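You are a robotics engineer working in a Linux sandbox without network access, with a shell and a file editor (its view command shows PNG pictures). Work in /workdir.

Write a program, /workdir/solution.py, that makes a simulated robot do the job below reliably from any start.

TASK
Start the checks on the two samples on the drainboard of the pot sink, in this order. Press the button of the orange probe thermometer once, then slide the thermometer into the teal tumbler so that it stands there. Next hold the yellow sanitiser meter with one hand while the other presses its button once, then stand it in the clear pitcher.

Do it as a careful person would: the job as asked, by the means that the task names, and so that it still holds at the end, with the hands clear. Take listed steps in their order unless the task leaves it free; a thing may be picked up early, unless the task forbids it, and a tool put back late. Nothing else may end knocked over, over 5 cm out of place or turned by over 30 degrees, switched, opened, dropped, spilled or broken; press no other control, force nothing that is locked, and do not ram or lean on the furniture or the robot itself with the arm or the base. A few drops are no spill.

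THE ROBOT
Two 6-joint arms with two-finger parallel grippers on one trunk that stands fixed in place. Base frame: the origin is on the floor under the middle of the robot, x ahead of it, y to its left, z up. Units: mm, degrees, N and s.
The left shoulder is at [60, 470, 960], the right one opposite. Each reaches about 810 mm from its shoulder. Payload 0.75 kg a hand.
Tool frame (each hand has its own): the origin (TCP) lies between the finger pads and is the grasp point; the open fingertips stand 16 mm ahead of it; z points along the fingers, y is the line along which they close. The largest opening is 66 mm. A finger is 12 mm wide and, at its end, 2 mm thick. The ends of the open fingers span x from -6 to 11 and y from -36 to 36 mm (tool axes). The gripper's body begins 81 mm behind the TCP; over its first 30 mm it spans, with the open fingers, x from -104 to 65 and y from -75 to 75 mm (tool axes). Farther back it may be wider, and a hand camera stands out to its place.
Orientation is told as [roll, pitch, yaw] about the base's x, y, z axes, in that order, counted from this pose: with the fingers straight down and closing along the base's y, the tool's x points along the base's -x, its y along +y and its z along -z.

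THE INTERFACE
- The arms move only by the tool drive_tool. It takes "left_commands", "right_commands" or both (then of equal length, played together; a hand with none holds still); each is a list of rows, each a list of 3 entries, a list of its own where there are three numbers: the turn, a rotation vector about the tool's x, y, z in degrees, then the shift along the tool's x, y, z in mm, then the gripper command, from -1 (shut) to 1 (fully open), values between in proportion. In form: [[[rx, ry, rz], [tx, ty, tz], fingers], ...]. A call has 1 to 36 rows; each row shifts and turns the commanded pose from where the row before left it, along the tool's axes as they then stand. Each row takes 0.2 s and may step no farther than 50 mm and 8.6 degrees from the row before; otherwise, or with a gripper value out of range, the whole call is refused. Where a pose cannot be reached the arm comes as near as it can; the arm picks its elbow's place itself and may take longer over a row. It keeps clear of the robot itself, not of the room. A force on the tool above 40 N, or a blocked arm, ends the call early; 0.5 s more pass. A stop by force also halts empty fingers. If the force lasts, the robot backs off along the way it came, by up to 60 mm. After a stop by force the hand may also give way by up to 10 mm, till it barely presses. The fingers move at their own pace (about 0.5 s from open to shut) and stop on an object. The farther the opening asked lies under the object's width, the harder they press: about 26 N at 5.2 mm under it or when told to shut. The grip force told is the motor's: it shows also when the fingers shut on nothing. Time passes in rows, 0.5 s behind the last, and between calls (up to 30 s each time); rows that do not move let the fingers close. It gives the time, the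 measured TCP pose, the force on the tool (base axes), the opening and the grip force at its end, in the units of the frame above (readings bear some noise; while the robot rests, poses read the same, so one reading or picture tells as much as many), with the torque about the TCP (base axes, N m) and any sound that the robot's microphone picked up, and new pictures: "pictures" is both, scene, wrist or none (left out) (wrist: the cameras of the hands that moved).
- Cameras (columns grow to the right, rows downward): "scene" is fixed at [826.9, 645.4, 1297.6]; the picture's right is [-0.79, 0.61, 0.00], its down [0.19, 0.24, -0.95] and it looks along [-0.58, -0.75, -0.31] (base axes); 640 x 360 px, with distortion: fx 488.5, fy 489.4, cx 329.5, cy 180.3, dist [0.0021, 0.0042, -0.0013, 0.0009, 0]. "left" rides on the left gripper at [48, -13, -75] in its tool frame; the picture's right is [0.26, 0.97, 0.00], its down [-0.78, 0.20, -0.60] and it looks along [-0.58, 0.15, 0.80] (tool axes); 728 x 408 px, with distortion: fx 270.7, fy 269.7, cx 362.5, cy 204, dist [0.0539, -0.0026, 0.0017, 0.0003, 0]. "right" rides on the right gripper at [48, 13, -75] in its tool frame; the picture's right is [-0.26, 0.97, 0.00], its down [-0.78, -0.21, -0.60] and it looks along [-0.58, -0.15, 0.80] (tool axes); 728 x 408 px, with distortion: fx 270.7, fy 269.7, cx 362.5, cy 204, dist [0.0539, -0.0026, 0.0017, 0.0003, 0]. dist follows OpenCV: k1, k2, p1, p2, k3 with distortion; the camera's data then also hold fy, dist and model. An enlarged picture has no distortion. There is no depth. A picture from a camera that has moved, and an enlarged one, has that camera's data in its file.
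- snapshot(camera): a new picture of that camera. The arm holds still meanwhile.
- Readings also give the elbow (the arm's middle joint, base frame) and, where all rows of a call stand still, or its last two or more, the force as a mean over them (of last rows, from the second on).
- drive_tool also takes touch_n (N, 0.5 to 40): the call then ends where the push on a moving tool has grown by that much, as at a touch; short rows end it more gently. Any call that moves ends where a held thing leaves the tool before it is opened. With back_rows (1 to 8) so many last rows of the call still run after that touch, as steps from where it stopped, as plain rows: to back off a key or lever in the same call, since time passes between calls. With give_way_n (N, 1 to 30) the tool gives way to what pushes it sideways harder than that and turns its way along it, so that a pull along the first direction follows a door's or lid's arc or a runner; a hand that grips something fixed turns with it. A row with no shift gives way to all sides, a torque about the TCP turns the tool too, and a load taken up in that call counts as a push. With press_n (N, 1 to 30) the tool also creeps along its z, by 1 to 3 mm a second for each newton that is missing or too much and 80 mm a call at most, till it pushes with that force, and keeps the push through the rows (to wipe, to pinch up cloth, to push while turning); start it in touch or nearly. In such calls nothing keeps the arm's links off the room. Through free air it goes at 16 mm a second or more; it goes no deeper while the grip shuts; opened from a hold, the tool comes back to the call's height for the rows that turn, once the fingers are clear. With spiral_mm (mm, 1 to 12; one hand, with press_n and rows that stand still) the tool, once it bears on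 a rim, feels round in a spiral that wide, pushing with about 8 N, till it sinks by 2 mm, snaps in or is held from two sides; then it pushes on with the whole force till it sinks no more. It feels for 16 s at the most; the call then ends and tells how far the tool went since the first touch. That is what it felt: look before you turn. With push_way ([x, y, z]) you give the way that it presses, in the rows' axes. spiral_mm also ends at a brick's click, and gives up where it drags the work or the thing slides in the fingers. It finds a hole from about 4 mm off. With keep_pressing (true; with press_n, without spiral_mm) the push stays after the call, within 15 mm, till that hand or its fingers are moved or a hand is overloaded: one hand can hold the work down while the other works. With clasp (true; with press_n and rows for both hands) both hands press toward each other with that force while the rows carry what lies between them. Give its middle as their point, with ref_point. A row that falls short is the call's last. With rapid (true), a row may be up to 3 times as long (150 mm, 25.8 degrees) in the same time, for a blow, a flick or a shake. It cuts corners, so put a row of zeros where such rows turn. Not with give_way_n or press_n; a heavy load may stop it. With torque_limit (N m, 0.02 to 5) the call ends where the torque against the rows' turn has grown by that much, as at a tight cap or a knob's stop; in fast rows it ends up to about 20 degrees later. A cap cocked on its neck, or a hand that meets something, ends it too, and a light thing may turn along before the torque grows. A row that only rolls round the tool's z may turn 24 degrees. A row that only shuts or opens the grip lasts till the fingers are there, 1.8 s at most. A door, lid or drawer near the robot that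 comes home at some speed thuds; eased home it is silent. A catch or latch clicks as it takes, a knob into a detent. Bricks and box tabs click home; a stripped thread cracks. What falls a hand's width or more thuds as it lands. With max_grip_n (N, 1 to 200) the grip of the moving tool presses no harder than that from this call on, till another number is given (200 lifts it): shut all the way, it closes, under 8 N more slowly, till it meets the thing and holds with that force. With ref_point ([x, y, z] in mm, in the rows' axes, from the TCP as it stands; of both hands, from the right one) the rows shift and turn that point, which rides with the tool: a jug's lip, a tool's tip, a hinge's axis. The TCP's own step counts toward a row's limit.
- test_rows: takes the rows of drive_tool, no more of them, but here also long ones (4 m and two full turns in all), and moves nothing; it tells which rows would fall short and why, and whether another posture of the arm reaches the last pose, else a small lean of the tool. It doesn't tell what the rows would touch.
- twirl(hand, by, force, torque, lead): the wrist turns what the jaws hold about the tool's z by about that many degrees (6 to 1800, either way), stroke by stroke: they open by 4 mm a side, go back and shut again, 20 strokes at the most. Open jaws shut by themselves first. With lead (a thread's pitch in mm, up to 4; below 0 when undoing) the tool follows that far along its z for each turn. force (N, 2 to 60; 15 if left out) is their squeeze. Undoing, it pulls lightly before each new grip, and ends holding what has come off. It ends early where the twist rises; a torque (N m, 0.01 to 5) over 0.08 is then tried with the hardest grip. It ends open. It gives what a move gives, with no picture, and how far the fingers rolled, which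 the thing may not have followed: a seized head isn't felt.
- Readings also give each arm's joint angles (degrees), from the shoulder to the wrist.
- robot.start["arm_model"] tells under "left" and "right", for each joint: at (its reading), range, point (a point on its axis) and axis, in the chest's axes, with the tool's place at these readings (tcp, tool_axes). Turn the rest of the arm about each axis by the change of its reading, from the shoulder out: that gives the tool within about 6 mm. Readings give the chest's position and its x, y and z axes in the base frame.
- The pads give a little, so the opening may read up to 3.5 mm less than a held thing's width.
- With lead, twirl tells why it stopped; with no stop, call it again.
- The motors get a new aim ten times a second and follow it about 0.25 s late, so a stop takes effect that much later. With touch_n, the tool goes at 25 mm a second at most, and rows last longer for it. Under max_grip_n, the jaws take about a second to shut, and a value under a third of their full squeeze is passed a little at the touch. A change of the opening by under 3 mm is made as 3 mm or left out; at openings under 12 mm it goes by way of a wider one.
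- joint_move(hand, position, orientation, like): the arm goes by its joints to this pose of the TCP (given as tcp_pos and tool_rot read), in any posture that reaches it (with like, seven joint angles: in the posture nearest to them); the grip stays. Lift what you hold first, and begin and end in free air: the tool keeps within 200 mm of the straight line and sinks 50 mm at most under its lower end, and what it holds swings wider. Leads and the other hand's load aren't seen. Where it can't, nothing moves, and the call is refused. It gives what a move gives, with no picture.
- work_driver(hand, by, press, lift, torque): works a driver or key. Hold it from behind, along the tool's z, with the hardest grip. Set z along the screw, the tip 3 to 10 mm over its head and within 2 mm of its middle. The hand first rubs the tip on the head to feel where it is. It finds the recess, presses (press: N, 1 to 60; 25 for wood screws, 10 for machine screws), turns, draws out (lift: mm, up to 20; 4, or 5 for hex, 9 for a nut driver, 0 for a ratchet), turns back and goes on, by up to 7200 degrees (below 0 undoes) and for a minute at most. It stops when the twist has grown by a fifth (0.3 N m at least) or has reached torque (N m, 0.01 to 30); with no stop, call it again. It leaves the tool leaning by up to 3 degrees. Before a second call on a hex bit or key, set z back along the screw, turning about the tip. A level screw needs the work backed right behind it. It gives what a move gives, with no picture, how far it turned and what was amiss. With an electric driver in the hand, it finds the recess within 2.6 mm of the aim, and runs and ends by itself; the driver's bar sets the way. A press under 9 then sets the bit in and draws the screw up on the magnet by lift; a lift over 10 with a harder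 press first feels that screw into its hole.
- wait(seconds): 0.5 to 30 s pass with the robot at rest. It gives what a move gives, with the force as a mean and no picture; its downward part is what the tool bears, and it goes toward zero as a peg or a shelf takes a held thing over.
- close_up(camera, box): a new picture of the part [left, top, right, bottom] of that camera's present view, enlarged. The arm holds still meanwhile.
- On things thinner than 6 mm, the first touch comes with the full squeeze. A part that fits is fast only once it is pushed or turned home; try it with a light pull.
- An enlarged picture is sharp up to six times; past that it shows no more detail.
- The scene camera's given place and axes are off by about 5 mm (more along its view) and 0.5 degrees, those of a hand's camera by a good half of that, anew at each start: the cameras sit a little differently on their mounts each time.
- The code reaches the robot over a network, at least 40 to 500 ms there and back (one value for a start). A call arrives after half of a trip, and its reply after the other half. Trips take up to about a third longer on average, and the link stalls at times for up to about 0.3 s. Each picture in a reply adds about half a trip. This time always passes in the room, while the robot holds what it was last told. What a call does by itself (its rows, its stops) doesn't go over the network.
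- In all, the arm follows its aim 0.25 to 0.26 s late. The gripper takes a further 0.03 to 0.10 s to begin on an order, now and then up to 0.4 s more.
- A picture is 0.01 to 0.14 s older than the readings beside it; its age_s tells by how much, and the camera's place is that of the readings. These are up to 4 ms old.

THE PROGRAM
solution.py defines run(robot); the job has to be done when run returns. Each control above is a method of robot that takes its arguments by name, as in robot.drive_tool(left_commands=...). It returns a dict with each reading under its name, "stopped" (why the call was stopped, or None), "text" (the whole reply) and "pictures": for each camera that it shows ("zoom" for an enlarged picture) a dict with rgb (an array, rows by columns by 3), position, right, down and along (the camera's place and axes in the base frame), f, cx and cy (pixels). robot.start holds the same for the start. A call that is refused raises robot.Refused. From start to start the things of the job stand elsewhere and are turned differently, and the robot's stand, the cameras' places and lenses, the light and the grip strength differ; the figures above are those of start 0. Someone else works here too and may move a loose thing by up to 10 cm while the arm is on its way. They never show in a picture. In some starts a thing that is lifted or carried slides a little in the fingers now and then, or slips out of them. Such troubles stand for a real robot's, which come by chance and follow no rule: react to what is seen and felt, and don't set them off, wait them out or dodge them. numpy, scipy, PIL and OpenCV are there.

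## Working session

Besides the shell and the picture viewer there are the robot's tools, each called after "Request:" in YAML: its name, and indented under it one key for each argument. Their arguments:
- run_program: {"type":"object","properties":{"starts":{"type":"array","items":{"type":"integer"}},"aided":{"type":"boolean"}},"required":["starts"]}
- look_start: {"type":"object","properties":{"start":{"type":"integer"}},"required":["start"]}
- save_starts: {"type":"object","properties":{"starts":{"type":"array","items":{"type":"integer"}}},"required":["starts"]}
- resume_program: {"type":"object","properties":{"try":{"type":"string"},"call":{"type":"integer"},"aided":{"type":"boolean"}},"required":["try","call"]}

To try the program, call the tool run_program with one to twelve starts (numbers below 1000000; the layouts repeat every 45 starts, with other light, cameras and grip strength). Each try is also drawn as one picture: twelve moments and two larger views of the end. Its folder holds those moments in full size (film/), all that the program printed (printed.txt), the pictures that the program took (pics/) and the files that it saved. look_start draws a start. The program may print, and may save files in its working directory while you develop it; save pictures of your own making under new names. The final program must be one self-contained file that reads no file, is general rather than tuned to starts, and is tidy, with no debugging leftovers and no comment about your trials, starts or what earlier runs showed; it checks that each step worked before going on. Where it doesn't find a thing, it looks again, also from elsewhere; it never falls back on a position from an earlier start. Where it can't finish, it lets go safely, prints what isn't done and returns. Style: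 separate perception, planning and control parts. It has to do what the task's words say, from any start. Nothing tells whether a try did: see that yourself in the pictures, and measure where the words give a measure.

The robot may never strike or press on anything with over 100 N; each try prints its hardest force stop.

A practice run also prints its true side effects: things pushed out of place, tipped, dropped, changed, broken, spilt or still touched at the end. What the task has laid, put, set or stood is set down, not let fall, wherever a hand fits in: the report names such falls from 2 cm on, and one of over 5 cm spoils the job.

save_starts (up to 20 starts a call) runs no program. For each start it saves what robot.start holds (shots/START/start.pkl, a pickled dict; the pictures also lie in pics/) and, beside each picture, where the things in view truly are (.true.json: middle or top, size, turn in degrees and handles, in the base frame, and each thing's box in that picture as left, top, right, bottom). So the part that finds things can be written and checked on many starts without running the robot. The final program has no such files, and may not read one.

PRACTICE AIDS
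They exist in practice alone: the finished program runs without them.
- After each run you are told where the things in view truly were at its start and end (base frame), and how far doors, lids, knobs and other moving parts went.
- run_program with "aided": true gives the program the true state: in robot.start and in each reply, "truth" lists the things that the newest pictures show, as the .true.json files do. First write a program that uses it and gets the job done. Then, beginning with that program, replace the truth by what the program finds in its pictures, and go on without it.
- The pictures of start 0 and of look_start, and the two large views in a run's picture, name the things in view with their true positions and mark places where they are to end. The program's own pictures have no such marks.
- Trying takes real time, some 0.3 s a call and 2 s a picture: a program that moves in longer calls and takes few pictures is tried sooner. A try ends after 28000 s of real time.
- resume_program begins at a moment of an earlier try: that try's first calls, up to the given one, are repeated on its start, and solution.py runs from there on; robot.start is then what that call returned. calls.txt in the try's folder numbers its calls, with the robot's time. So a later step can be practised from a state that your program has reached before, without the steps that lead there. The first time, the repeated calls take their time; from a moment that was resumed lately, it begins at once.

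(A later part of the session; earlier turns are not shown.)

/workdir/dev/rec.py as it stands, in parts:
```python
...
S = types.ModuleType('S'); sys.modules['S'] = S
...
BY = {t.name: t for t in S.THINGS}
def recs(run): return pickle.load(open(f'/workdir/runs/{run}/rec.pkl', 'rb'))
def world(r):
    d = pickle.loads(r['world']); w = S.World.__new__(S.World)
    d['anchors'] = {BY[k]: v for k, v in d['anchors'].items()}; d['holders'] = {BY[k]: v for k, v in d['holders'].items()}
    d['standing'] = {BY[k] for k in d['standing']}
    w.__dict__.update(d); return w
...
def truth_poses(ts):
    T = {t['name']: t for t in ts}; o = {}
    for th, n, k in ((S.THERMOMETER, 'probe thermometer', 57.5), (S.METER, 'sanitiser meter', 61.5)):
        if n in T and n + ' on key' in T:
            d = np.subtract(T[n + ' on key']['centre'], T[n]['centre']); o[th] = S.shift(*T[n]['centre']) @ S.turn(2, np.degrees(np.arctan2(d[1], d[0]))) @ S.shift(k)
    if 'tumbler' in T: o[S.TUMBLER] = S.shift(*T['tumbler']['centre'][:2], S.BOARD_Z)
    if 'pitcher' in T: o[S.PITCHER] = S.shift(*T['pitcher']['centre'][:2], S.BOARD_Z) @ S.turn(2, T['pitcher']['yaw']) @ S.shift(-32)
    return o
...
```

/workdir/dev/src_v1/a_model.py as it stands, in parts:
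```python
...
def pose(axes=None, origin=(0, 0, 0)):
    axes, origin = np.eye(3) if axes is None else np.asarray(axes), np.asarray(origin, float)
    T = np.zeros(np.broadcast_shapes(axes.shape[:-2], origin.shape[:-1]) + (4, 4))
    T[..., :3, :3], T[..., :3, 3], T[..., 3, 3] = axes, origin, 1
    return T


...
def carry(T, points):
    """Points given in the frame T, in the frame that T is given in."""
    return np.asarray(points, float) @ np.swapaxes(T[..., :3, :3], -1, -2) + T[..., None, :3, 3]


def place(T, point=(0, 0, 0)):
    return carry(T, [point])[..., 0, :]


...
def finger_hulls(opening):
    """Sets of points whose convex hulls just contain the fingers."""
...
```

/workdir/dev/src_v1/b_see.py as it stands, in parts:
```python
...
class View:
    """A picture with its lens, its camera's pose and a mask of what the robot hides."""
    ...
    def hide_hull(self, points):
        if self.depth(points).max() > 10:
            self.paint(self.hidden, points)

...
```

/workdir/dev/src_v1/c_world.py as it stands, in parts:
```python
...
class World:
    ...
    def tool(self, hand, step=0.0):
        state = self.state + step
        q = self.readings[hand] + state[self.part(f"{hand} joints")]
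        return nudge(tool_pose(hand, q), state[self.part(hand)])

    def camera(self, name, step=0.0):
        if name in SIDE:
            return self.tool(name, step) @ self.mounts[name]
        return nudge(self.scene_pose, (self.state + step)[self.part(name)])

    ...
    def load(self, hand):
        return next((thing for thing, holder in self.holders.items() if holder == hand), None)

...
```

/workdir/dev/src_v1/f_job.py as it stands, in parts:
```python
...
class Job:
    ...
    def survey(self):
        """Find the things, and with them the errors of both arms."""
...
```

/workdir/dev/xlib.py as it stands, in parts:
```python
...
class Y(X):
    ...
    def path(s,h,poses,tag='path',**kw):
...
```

Request:
run_program:
  starts: [1,19,20,21,22,23,24,25,26]
  aided: true

```text
start 1: the program ran to its end; ended at 17 s after 12 calls; force stops 0; side effects: none; picture: runs/014_start1/film.png
truly, at the start (base frame, mm): probe thermometer on key middle [514.0, 250.0, 922.0], slid to -0.0 (shut 0.0, open 4.0); probe thermometer middle [554.0, 166.0, 904.0], turned 25.0 degrees; teal cup top [392.0, 332.0, 897.0], turned -180.0 degrees; sanitiser meter middle [423.0, 99.0, 904.0], turned 178.0 degrees; sanitiser meter on key middle [420.0, 3.0, 922.0], slid to -0.0 (shut 0.0, open 4.0); pitcher sink top [418.0, -120.0, 897.0], turned 9.0 degrees; pitcher middle [450.0, -115.0, 977.0], turned 9.0 degrees; tumbler middle [392.0, 332.0, 956.0], turned -180.0 degrees
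truly, at the end (base frame, mm): probe thermometer on key middle [514.0, 250.0, 922.0], slid to -0.0 (shut 0.0, open 4.0); probe thermometer middle [554.0, 166.0, 904.0], turned 25.0 degrees; teal cup top [392.0, 332.0, 897.0], turned -180.0 degrees; sanitiser meter middle [423.0, 99.0, 904.0], turned 178.0 degrees; sanitiser meter on key middle [420.0, 3.0, 922.0], slid to -0.0 (shut 0.0, open 4.0); tumbler middle [392.0, 332.0, 956.0], turned -180.0 degrees; pitcher middle [450.0, -115.0, 977.0], turned 9.0 degrees
truly, parts that move: probe thermometer on key slides from 0 (shut) to 4 (open) mm: -0 at the start, -0 to -0 on the way, -0 at the end; sanitiser meter on key slides from 0 (shut) to 4 (open) mm: -0 at the start, -0 to -0 on the way, -0 at the end

start 19: the program ran to its end; ended at 22 s after 13 calls; force stops 0; side effects: none; picture: runs/014_start19/film.png
truly, at the start (base frame, mm): probe thermometer on key middle [574.0, 133.0, 922.0], slid to -0.0 (shut 0.0, open 4.0); probe thermometer middle [538.0, 48.0, 904.0], turned -23.0 degrees; teal cup top [484.0, 248.0, 897.0], turned 130.0 degrees; sanitiser meter middle [430.0, 51.0, 904.0], turned 180.0 degrees; sanitiser meter on key middle [430.0, -45.0, 922.0], slid to -0.0 (shut 0.0, open 4.0); pitcher sink top [445.0, -166.0, 897.0], turned 2.0 degrees; pitcher middle [477.0, -165.0, 977.0], turned 2.0 degrees; tumbler middle [484.0, 248.0, 956.0], turned 130.0 degrees
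truly, at the end (base frame, mm): probe thermometer on key middle [574.0, 133.0, 922.0], slid to -0.0 (shut 0.0, open 4.0); probe thermometer middle [538.0, 48.0, 904.0], turned -23.0 degrees; teal cup top [484.0, 248.0, 897.0], turned 130.0 degrees; sanitiser meter middle [430.0, 51.0, 904.0], turned 180.0 degrees; sanitiser meter on key middle [430.0, -45.0, 922.0], slid to -0.0 (shut 0.0, open 4.0); tumbler middle [484.0, 248.0, 956.0], turned 130.0 degrees; pitcher middle [477.0, -165.0, 977.0], turned 2.0 degrees
truly, parts that move: probe thermometer on key slides from 0 (shut) to 4 (open) mm: -0 at the start, -0 to -0 on the way, -0 at the end; sanitiser meter on key slides from 0 (shut) to 4 (open) mm: -0 at the start, -0 to -0 on the way, -0 at the end

start 20: the program ran to its end; ended at 21 s after 13 calls; force stops 0; side effects: none; picture: runs/014_start20/film.png
truly, at the start (base frame, mm): probe thermometer on key middle [615.0, 239.0, 922.0], slid to -0.0 (shut 0.0, open 4.0); probe thermometer middle [595.0, 149.0, 904.0], turned -12.0 degrees; teal cup top [443.0, 279.0, 897.0], turned 80.0 degrees; sanitiser meter middle [399.0, 91.0, 904.0], turned 180.0 degrees; sanitiser meter on key middle [399.0, -5.0, 922.0], slid to -0.0 (shut 0.0, open 4.0); pitcher middle [415.0, -178.0, 977.0], turned 18.0 degrees; tumbler middle [443.0, 279.0, 956.0], turned 80.0 degrees
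truly, at the end (base frame, mm): probe thermometer on key middle [615.0, 239.0, 922.0], slid to -0.0 (shut 0.0, open 4.0); probe thermometer middle [595.0, 149.0, 904.0], turned -12.0 degrees; teal cup top [443.0, 279.0, 897.0], turned 80.0 degrees; sanitiser meter middle [399.0, 91.0, 904.0], turned 180.0 degrees; sanitiser meter on key middle [399.0, -5.0, 922.0], slid to -0.0 (shut 0.0, open 4.0); tumbler middle [443.0, 279.0, 956.0], turned 80.0 degrees; pitcher middle [415.0, -178.0, 977.0], turned 18.0 degrees
truly, parts that move: probe thermometer on key slides from 0 (shut) to 4 (open) mm: -0 at the start, -0 to -0 on the way, -0 at the end; sanitiser meter on key slides from 0 (shut) to 4 (open) mm: -0 at the start, -0 to -0 on the way, -0 at the end

start 21: the program ran to its end; ended at 17 s after 13 calls; force stops 0; side effects: none; picture: runs/014_start21/film.png
truly, at the start (base frame, mm): probe thermometer on key middle [574.0, -161.0, 922.0], slid to -0.0 (shut 0.0, open 4.0); probe thermometer middle [599.0, -72.0, 904.0], turned 164.0 degrees; teal cup top [423.0, 146.0, 897.0], turned -89.0 degrees; sanitiser meter middle [460.0, -68.0, 904.0], turned 156.0 degrees; sanitiser meter on key middle [421.0, -157.0, 922.0], slid to -0.0 (shut 0.0, open 4.0); pitcher middle [412.0, -329.0, 977.0], turned 0.0 degrees; tumbler middle [423.0, 146.0, 956.0], turned -89.0 degrees
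truly, at the end (base frame, mm): probe thermometer on key middle [574.0, -161.0, 922.0], slid to -0.0 (shut 0.0, open 4.0); probe thermometer middle [599.0, -72.0, 904.0], turned 164.0 degrees; teal cup top [423.0, 146.0, 897.0], turned -89.0 degrees; sanitiser meter middle [460.0, -68.0, 904.0], turned 156.0 degrees; sanitiser meter on key middle [421.0, -157.0, 922.0], slid to -0.0 (shut 0.0, open 4.0); pitcher middle [412.0, -329.0, 977.0], turned 0.0 degrees; tumbler middle [423.0, 146.0, 956.0], turned -89.0 degrees
truly, parts that move: probe thermometer on key slides from 0 (shut) to 4 (open) mm: -0 at the start, -0 to -0 on the way, -0 at the end; sanitiser meter on key slides from 0 (shut) to 4 (open) mm: -0 at the start, -0 to -0 on the way, -0 at the end

start 22: the program ran to its end; ended at 16 s after 13 calls; force stops 0; side effects: none; picture: runs/014_start22/film.png
truly, at the start (base frame, mm): probe thermometer on key middle [510.0, 91.0, 922.0], slid to -0.0 (shut 0.0, open 4.0); probe thermometer middle [504.0, 183.0, 904.0], turned -176.0 degrees; teal cup top [395.0, 276.0, 897.0], turned 130.0 degrees; sanitiser meter middle [430.0, 62.0, 904.0], turned 180.0 degrees; sanitiser meter on key middle [430.0, -35.0, 922.0], slid to -0.0 (shut 0.0, open 4.0); tumbler middle [395.0, 276.0, 956.0], turned 130.0 degrees; pitcher middle [578.0, -125.0, 977.0], turned -14.0 degrees
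truly, at the end (base frame, mm): probe thermometer on key middle [510.0, 91.0, 922.0], slid to -0.0 (shut 0.0, open 4.0); probe thermometer middle [504.0, 183.0, 904.0], turned -176.0 degrees; teal cup top [395.0, 276.0, 897.0], turned 130.0 degrees; sanitiser meter middle [430.0, 62.0, 904.0], turned 180.0 degrees; sanitiser meter on key middle [430.0, -35.0, 922.0], slid to -0.0 (shut 0.0, open 4.0); tumbler middle [395.0, 276.0, 956.0], turned 130.0 degrees; pitcher middle [578.0, -125.0, 977.0], turned -14.0 degrees
truly, parts that move: probe thermometer on key slides from 0 (shut) to 4 (open) mm: -0 at the start, -0 to -0 on the way, -0 at the end; sanitiser meter on key slides from 0 (shut) to 4 (open) mm: -0 at the start, -0 to -0 on the way, -0 at the end

start 23: the program ran to its end; ended at 15 s after 13 calls; force stops 0; side effects: none; picture: runs/014_start23/film.png
truly, at the start (base frame, mm): probe thermometer on key middle [512.0, -97.0, 922.0], slid to -0.0 (shut 0.0, open 4.0); probe thermometer middle [565.0, -22.0, 904.0], turned 145.0 degrees; teal cup top [308.0, 125.0, 897.0], turned -179.0 degrees; sanitiser meter middle [380.0, 54.0, 904.0], turned 180.0 degrees; sanitiser meter on key middle [380.0, -43.0, 922.0], slid to -0.0 (shut 0.0, open 4.0); pitcher middle [368.0, -154.0, 977.0], turned -176.0 degrees; tumbler middle [308.0, 125.0, 956.0], turned -179.0 degrees
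truly, at the end (base frame, mm): probe thermometer on key middle [512.0, -97.0, 922.0], slid to -0.0 (shut 0.0, open 4.0); probe thermometer middle [565.0, -22.0, 904.0], turned 145.0 degrees; teal cup top [308.0, 125.0, 897.0], turned -179.0 degrees; sanitiser meter middle [380.0, 54.0, 904.0], turned 180.0 degrees; sanitiser meter on key middle [380.0, -43.0, 922.0], slid to -0.0 (shut 0.0, open 4.0); pitcher middle [368.0, -154.0, 977.0], turned -176.0 degrees; tumbler middle [308.0, 125.0, 956.0], turned -179.0 degrees
truly, parts that move: probe thermometer on key slides from 0 (shut) to 4 (open) mm: -0 at the start, -0 to -0 on the way, -0 at the end; sanitiser meter on key slides from 0 (shut) to 4 (open) mm: -0 at the start, -0 to -0 on the way, -0 at the end

start 24: the program ran to its end; ended at 16 s after 13 calls; force stops 0; side effects: none; picture: runs/014_start24/film.png
truly, at the start (base frame, mm): probe thermometer on key middle [475.0, -129.0, 922.0], slid to -0.0 (shut 0.0, open 4.0); probe thermometer middle [567.0, -122.0, 904.0], turned 95.0 degrees; teal cup top [430.0, 239.0, 897.0], turned -154.0 degrees; sanitiser meter middle [409.0, 27.0, 904.0], turned -95.0 degrees; sanitiser meter on key middle [505.0, 18.0, 922.0], slid to -0.0 (shut 0.0, open 4.0); pitcher sink top [380.0, -245.0, 897.0], turned 0.0 degrees; pitcher middle [412.0, -245.0, 977.0], turned 0.0 degrees; tumbler middle [430.0, 239.0, 956.0], turned -154.0 degrees
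truly, at the end (base frame, mm): probe thermometer on key middle [475.0, -129.0, 922.0], slid to -0.0 (shut 0.0, open 4.0); probe thermometer middle [567.0, -122.0, 904.0], turned 95.0 degrees; teal cup top [430.0, 239.0, 897.0], turned -154.0 degrees; sanitiser meter middle [409.0, 27.0, 904.0], turned -95.0 degrees; sanitiser meter on key middle [505.0, 18.0, 922.0], slid to -0.0 (shut 0.0, open 4.0); pitcher middle [412.0, -245.0, 977.0], turned 0.0 degrees; tumbler middle [430.0, 239.0, 956.0], turned -154.0 degrees
truly, parts that move: probe thermometer on key slides from 0 (shut) to 4 (open) mm: -0 at the start, -0 to -0 on the way, -0 at the end; sanitiser meter on key slides from 0 (shut) to 4 (open) mm: -0 at the start, -0 to -0 on the way, -0 at the end

start 25: the program ran to its end; ended at 21 s after 13 calls; force stops 0; side effects: none; picture: runs/014_start25/film.png
truly, at the start (base frame, mm): probe thermometer on key middle [455.0, 151.0, 922.0], slid to -0.0 (shut 0.0, open 4.0); probe thermometer middle [546.0, 136.0, 904.0], turned 81.0 degrees; sanitiser meter middle [383.0, 91.0, 904.0], turned 180.0 degrees; sanitiser meter on key middle [383.0, -5.0, 922.0], slid to -0.0 (shut 0.0, open 4.0); pitcher middle [415.0, -130.0, 977.0], turned 0.0 degrees; tumbler middle [463.0, 239.0, 956.0], turned 76.0 degrees
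truly, at the end (base frame, mm): probe thermometer on key middle [455.0, 151.0, 922.0], slid to -0.0 (shut 0.0, open 4.0); probe thermometer middle [546.0, 136.0, 904.0], turned 81.0 degrees; teal cup top [463.0, 239.0, 897.0], turned 76.0 degrees; sanitiser meter middle [383.0, 91.0, 904.0], turned 180.0 degrees; sanitiser meter on key middle [383.0, -5.0, 922.0], slid to -0.0 (shut 0.0, open 4.0); tumbler middle [463.0, 239.0, 956.0], turned 76.0 degrees; pitcher middle [415.0, -130.0, 977.0], turned 0.0 degrees
truly, parts that move: probe thermometer on key slides from 0 (shut) to 4 (open) mm: -0 at the start, -0 to -0 on the way, -0 at the end; sanitiser meter on key slides from 0 (shut) to 4 (open) mm: -0 at the start, -0 to -0 on the way, -0 at the end

start 26: the program ran to its end; ended at 16 s after 11 calls; force stops 0; side effects: none; picture: runs/014_start26/film.png
truly, at the start (base frame, mm): probe thermometer on key middle [554.0, 313.0, 922.0], slid to -0.0 (shut 0.0, open 4.0); probe thermometer middle [533.0, 223.0, 904.0], turned -13.0 degrees; teal cup top [424.0, 343.0, 897.0], turned 13.0 degrees; sanitiser meter middle [431.0, 142.0, 904.0], turned 180.0 degrees; sanitiser meter on key middle [431.0, 45.0, 922.0], slid to -0.0 (shut 0.0, open 4.0); tumbler middle [424.0, 343.0, 956.0], turned 13.0 degrees
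truly, at the end (base frame, mm): probe thermometer on key middle [554.0, 313.0, 922.0], slid to -0.0 (shut 0.0, open 4.0); probe thermometer middle [533.0, 223.0, 904.0], turned -13.0 degrees; teal cup top [424.0, 343.0, 897.0], turned 13.0 degrees; sanitiser meter middle [431.0, 142.0, 904.0], turned 180.0 degrees; sanitiser meter on key middle [431.0, 45.0, 922.0], slid to -0.0 (shut 0.0, open 4.0); tumbler middle [424.0, 343.0, 956.0], turned 13.0 degrees; pitcher middle [564.0, -85.0, 977.0], turned 63.0 degrees
truly, parts that move: probe thermometer on key slides from 0 (shut) to 4 (open) mm: -0 at the start, -0 to -0 on the way, -0 at the end; sanitiser meter on key slides from 0 (shut) to 4 (open) mm: -0 at the start, -0 to -0 on the way, -0 at the end
```

Request:
run_program:
  starts: [27,28,29,30,31,32,33,34]
  aided: true

```text
start 27: the program ran to its end; ended at 18 s after 13 calls; force stops 0; side effects: none; picture: runs/015_start27/film.png
truly, at the start (base frame, mm): probe thermometer on key middle [626.0, -142.0, 922.0], slid to -0.0 (shut 0.0, open 4.0); probe thermometer middle [559.0, -78.0, 904.0], turned -134.0 degrees; teal cup top [422.0, 134.0, 897.0], turned 170.0 degrees; sanitiser meter middle [380.0, -133.0, 904.0], turned 180.0 degrees; sanitiser meter on key middle [380.0, -229.0, 922.0], slid to -0.0 (shut 0.0, open 4.0); pitcher middle [412.0, -354.0, 977.0], turned 0.0 degrees; tumbler middle [422.0, 134.0, 956.0], turned 170.0 degrees
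truly, at the end (base frame, mm): probe thermometer on key middle [626.0, -142.0, 922.0], slid to -0.0 (shut 0.0, open 4.0); probe thermometer middle [559.0, -78.0, 904.0], turned -134.0 degrees; teal cup top [422.0, 134.0, 897.0], turned 170.0 degrees; sanitiser meter middle [380.0, -133.0, 904.0], turned 180.0 degrees; sanitiser meter on key middle [380.0, -229.0, 922.0], slid to -0.0 (shut 0.0, open 4.0); pitcher middle [412.0, -354.0, 977.0], turned 0.0 degrees; tumbler middle [422.0, 134.0, 956.0], turned 170.0 degrees
truly, parts that move: probe thermometer on key slides from 0 (shut) to 4 (open) mm: -0 at the start, -0 to -0 on the way, -0 at the end; sanitiser meter on key slides from 0 (shut) to 4 (open) mm: -0 at the start, -0 to -0 on the way, -0 at the end

start 28: the program ran to its end; ended at 19 s after 13 calls; force stops 0; side effects: none; picture: runs/015_start28/film.png
truly, at the start (base frame, mm): probe thermometer on key middle [510.0, 96.0, 922.0], slid to -0.0 (shut 0.0, open 4.0); probe thermometer middle [602.0, 102.0, 904.0], turned 94.0 degrees; teal cup top [522.0, 211.0, 897.0], turned -178.0 degrees; sanitiser meter middle [485.0, -28.0, 904.0], turned 75.0 degrees; sanitiser meter on key middle [392.0, -3.0, 922.0], slid to -0.0 (shut 0.0, open 4.0); tumbler middle [522.0, 211.0, 956.0], turned -178.0 degrees; pitcher middle [554.0, -188.0, 977.0], turned -20.0 degrees
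truly, at the end (base frame, mm): probe thermometer on key middle [510.0, 96.0, 922.0], slid to -0.0 (shut 0.0, open 4.0); probe thermometer middle [602.0, 102.0, 904.0], turned 94.0 degrees; teal cup top [522.0, 211.0, 897.0], turned -178.0 degrees; sanitiser meter middle [485.0, -28.0, 904.0], turned 75.0 degrees; sanitiser meter on key middle [392.0, -3.0, 922.0], slid to -0.0 (shut 0.0, open 4.0); tumbler middle [522.0, 211.0, 956.0], turned -178.0 degrees; pitcher middle [554.0, -188.0, 977.0], turned -20.0 degrees
truly, parts that move: probe thermometer on key slides from 0 (shut) to 4 (open) mm: -0 at the start, -0 to -0 on the way, -0 at the end; sanitiser meter on key slides from 0 (shut) to 4 (open) mm: -0 at the start, -0 to -0 on the way, -0 at the end

start 29: the program ran to its end; ended at 18 s after 13 calls; force stops 0; side effects: none; picture: runs/015_start29/film.png
truly, at the start (base frame, mm): probe thermometer on key middle [484.0, 19.0, 922.0], slid to -0.0 (shut 0.0, open 4.0); probe thermometer middle [525.0, 103.0, 904.0], turned 154.0 degrees; teal cup top [353.0, 149.0, 897.0], turned -66.0 degrees; sanitiser meter middle [355.0, -30.0, 904.0], turned 147.0 degrees; sanitiser meter on key middle [303.0, -111.0, 922.0], slid to -0.0 (shut 0.0, open 4.0); pitcher middle [412.0, -223.0, 977.0], turned 0.0 degrees; tumbler middle [353.0, 149.0, 956.0], turned -66.0 degrees; glass rinser star middle [380.0, 1110.0, 909.0], slid to -0.0 (shut 0.0, open 8.0)
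truly, at the end (base frame, mm): probe thermometer on key middle [484.0, 19.0, 922.0], slid to -0.0 (shut 0.0, open 4.0); probe thermometer middle [525.0, 103.0, 904.0], turned 154.0 degrees; teal cup top [353.0, 149.0, 897.0], turned -66.0 degrees; sanitiser meter middle [355.0, -30.0, 904.0], turned 147.0 degrees; sanitiser meter on key middle [303.0, -111.0, 922.0], slid to -0.0 (shut 0.0, open 4.0); pitcher middle [412.0, -223.0, 977.0], turned 0.0 degrees; tumbler middle [353.0, 149.0, 956.0], turned -66.0 degrees
truly, parts that move: probe thermometer on key slides from 0 (shut) to 4 (open) mm: -0 at the start, -0 to -0 on the way, -0 at the end; sanitiser meter on key slides from 0 (shut) to 4 (open) mm: -0 at the start, -0 to -0 on the way, -0 at the end; glass rinser star slides from 0 (shut) to 8 (open) mm: -0 at the start, -0 to -0 on the way, -0 at the end

start 30: the program ran to its end; ended at 15 s after 13 calls; force stops 0; side effects: none; picture: runs/015_start30/film.png
truly, at the start (base frame, mm): probe thermometer on key middle [533.0, -77.0, 922.0], slid to -0.0 (shut 0.0, open 4.0); probe thermometer middle [542.0, 15.0, 904.0], turned 174.0 degrees; teal cup top [390.0, 184.0, 897.0], turned -137.0 degrees; sanitiser meter middle [296.0, -29.0, 904.0], turned -177.0 degrees; sanitiser meter on key middle [302.0, -125.0, 922.0], slid to -0.0 (shut 0.0, open 4.0); pitcher middle [412.0, -254.0, 977.0], turned 0.0 degrees; tumbler middle [390.0, 184.0, 956.0], turned -137.0 degrees
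truly, at the end (base frame, mm): probe thermometer on key middle [533.0, -77.0, 922.0], slid to -0.0 (shut 0.0, open 4.0); probe thermometer middle [542.0, 15.0, 904.0], turned 174.0 degrees; teal cup top [390.0, 184.0, 897.0], turned -137.0 degrees; sanitiser meter middle [296.0, -29.0, 904.0], turned -177.0 degrees; sanitiser meter on key middle [302.0, -125.0, 922.0], slid to -0.0 (shut 0.0, open 4.0); pitcher middle [412.0, -254.0, 977.0], turned 0.0 degrees; tumbler middle [390.0, 184.0, 956.0], turned -137.0 degrees
truly, parts that move: probe thermometer on key slides from 0 (shut) to 4 (open) mm: -0 at the start, -0 to -0 on the way, -0 at the end; sanitiser meter on key slides from 0 (shut) to 4 (open) mm: -0 at the start, -0 to -0 on the way, -0 at the end

start 31: the program ran to its end; ended at 18 s after 13 calls; force stops 0; side effects: none; picture: runs/015_start31/film.png
truly, at the start (base frame, mm): probe thermometer on key middle [642.0, 147.0, 922.0], slid to -0.0 (shut 0.0, open 4.0); probe thermometer middle [642.0, 55.0, 904.0], turned 0.0 degrees; teal cup top [511.0, 241.0, 897.0], turned -113.0 degrees; sanitiser meter middle [343.0, 130.0, 904.0], turned 165.0 degrees; sanitiser meter on key middle [317.0, 37.0, 922.0], slid to -0.0 (shut 0.0, open 4.0); pitcher middle [369.0, -132.0, 977.0], turned -2.0 degrees; tumbler middle [511.0, 241.0, 956.0], turned -113.0 degrees
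truly, at the end (base frame, mm): probe thermometer on key middle [642.0, 147.0, 922.0], slid to -0.0 (shut 0.0, open 4.0); probe thermometer middle [642.0, 55.0, 904.0], turned 0.0 degrees; teal cup top [511.0, 241.0, 897.0], turned -113.0 degrees; sanitiser meter middle [343.0, 130.0, 904.0], turned 165.0 degrees; sanitiser meter on key middle [317.0, 37.0, 922.0], slid to -0.0 (shut 0.0, open 4.0); pitcher middle [369.0, -132.0, 977.0], turned -2.0 degrees; tumbler middle [511.0, 241.0, 956.0], turned -113.0 degrees
truly, parts that move: probe thermometer on key slides from 0 (shut) to 4 (open) mm: -0 at the start, -0 to -0 on the way, -0 at the end; sanitiser meter on key slides from 0 (shut) to 4 (open) mm: -0 at the start, -0 to -0 on the way, -0 at the end

start 32: the program ran to its end; ended at 20 s after 13 calls; force stops 0; side effects: none; picture: runs/015_start32/film.png
truly, at the start (base frame, mm): probe thermometer on key middle [451.0, 5.0, 922.0], slid to -0.0 (shut 0.0, open 4.0); probe thermometer middle [531.0, 52.0, 904.0], turned 120.0 degrees; teal cup top [432.0, 335.0, 897.0], turned -37.0 degrees; sanitiser meter middle [380.0, 111.0, 904.0], turned 180.0 degrees; sanitiser meter on key middle [380.0, 14.0, 922.0], slid to -0.0 (shut 0.0, open 4.0); pitcher middle [359.0, -132.0, 977.0], turned 176.0 degrees; tumbler middle [432.0, 335.0, 956.0], turned -37.0 degrees
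truly, at the end (base frame, mm): probe thermometer on key middle [451.0, 5.0, 922.0], slid to -0.0 (shut 0.0, open 4.0); probe thermometer middle [531.0, 52.0, 904.0], turned 120.0 degrees; teal cup top [432.0, 335.0, 897.0], turned -37.0 degrees; sanitiser meter middle [380.0, 111.0, 904.0], turned 180.0 degrees; sanitiser meter on key middle [380.0, 14.0, 922.0], slid to -0.0 (shut 0.0, open 4.0); tumbler middle [432.0, 335.0, 956.0], turned -37.0 degrees; pitcher middle [359.0, -132.0, 977.0], turned 176.0 degrees
truly, parts that move: probe thermometer on key slides from 0 (shut) to 4 (open) mm: -0 at the start, -0 to -0 on the way, -0 at the end; sanitiser meter on key slides from 0 (shut) to 4 (open) mm: -0 at the start, -0 to -0 on the way, -0 at the end

start 33: the program ran to its end; ended at 17 s after 13 calls; force stops 0; side effects: none; picture: runs/015_start33/film.png
truly, at the start (base frame, mm): probe thermometer on key middle [587.0, 112.0, 922.0], slid to -0.0 (shut 0.0, open 4.0); probe thermometer middle [571.0, 21.0, 904.0], turned -10.0 degrees; teal cup top [316.0, 221.0, 897.0], turned 50.0 degrees; sanitiser meter middle [422.0, 50.0, 904.0], turned 4.0 degrees; sanitiser meter on key middle [415.0, 147.0, 922.0], slid to -0.0 (shut 0.0, open 4.0); tumbler middle [316.0, 221.0, 956.0], turned 50.0 degrees; pitcher middle [388.0, -210.0, 977.0], turned -57.0 degrees
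truly, at the end (base frame, mm): probe thermometer on key middle [587.0, 112.0, 922.0], slid to -0.0 (shut 0.0, open 4.0); probe thermometer middle [571.0, 21.0, 904.0], turned -10.0 degrees; teal cup top [316.0, 221.0, 897.0], turned 50.0 degrees; sanitiser meter middle [422.0, 50.0, 904.0], turned 4.0 degrees; sanitiser meter on key middle [415.0, 147.0, 922.0], slid to -0.0 (shut 0.0, open 4.0); tumbler middle [316.0, 221.0, 956.0], turned 50.0 degrees; pitcher middle [388.0, -210.0, 977.0], turned -57.0 degrees
truly, parts that move: probe thermometer on key slides from 0 (shut) to 4 (open) mm: -0 at the start, -0 to -0 on the way, -0 at the end; sanitiser meter on key slides from 0 (shut) to 4 (open) mm: -0 at the start, -0 to -0 on the way, -0 at the end

start 34: the program ran to its end; ended at 16 s after 13 calls; force stops 0; side effects: none; picture: runs/015_start34/film.png
truly, at the start (base frame, mm): probe thermometer on key middle [623.0, 146.0, 922.0], slid to -0.0 (shut 0.0, open 4.0); probe thermometer middle [594.0, 58.0, 904.0], turned -18.0 degrees; teal cup top [330.0, 261.0, 897.0], turned -162.0 degrees; sanitiser meter middle [397.0, 33.0, 904.0], turned -101.0 degrees; sanitiser meter on key middle [492.0, 15.0, 922.0], slid to -0.0 (shut 0.0, open 4.0); pitcher middle [412.0, -142.0, 977.0], turned 0.0 degrees; tumbler middle [330.0, 261.0, 956.0], turned -162.0 degrees
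truly, at the end (base frame, mm): probe thermometer on key middle [623.0, 146.0, 922.0], slid to -0.0 (shut 0.0, open 4.0); probe thermometer middle [594.0, 58.0, 904.0], turned -18.0 degrees; sanitiser meter middle [397.0, 33.0, 904.0], turned -101.0 degrees; sanitiser meter on key middle [492.0, 15.0, 922.0], slid to -0.0 (shut 0.0, open 4.0); tumbler middle [330.0, 261.0, 956.0], turned -162.0 degrees; pitcher middle [412.0, -142.0, 977.0], turned 0.0 degrees
truly, parts that move: probe thermometer on key slides from 0 (shut) to 4 (open) mm: -0 at the start, -0 to -0 on the way, -0 at the end; sanitiser meter on key slides from 0 (shut) to 4 (open) mm: -0 at the start, -0 to -0 on the way, -0 at the end
```

```bash
cd /workdir/dev; cat > mkdata.py <<'E'
"""one compact record per layout: the world after the survey, its pictures and the truth"""
from rec import *
import os
D = {}
for s in range(35):
    run = sorted(glob.glob(f'/workdir/runs/01[0245]_start{s}'))[0]
    R = recs(os.path.basename(run)); n = [r['n'] for r in R if r['cam'] == 'right'][0]
    after = [r for r in R if r['n'] > n][0]
    pics = {c: [r['pic'] for r in R if r['cam'] == c and r['n'] in (n - 1, n, n + 1)][0] for c in ('scene', 'left', 'right')}
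    zoom = [r for r in R if r['thing'] == 'pitcher' and r['n'] < n and not np.allclose(r['aim'], np.eye(4))][0]
    truth = truth_poses(sum((r['truth'] or [] for r in R if r['n'] <= n + 1), []))
    D[s] = dict(world=after['world'], pics=pics, zoom=zoom['pic'], aim=zoom['aim'], truth={t.name: T for t, T in truth.items()})
    w = world(after); print(s, *[f"{t.name[:2]} {(S.place(w.pose(t)) - S.place(truth[t]))[:2].round().astype(int)}" for t in S.THINGS if t in truth], end=' | ' if s % 2 == 0 else '\n')
pickle.dump(D, open('survey.pkl', 'wb'))
E
python3 mkdata.py; cat >> rec.py <<'E'
_D = {}
def surveyed(s):
    """world, views by camera, true poses"""
    if not _D: _D.update(pickle.load(open('/workdir/dev/survey.pkl', 'rb')))
    d = _D[s]; w = world(d); vs = {c: S.View(p, w.camera(c)) for c, p in d['pics'].items()}
    vs['zoom'] = S.View(d['zoom'], w.camera('scene') @ d['aim'])
    for c in S.SIDE:
        for h in S.finger_hulls(66): vs[c].hide_hull(S.carry(w.tool(c), h))
    return w, vs, {BY[k]: T for k, T in d['truth'].items()}
E
```

```text
Traceback (most recent call last):
  File "/workdir/dev/mkdata.py", line 10, in <module>
    zoom = [r for r in R if r['thing'] == 'pitcher' and r['n'] < n and not np.allclose(r['aim'], np.eye(4))][0]
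           ~~~~~~~~~~~~~~~~~~~~~~~~~~~~~~~~~~~~~~~~~~~~~~~~~~~~~~~~~~~~~~~~~~~~~~~~~~~~~~~~~~~~~~~~~~~~~~~~~^^^
IndexError: list index out of range
```

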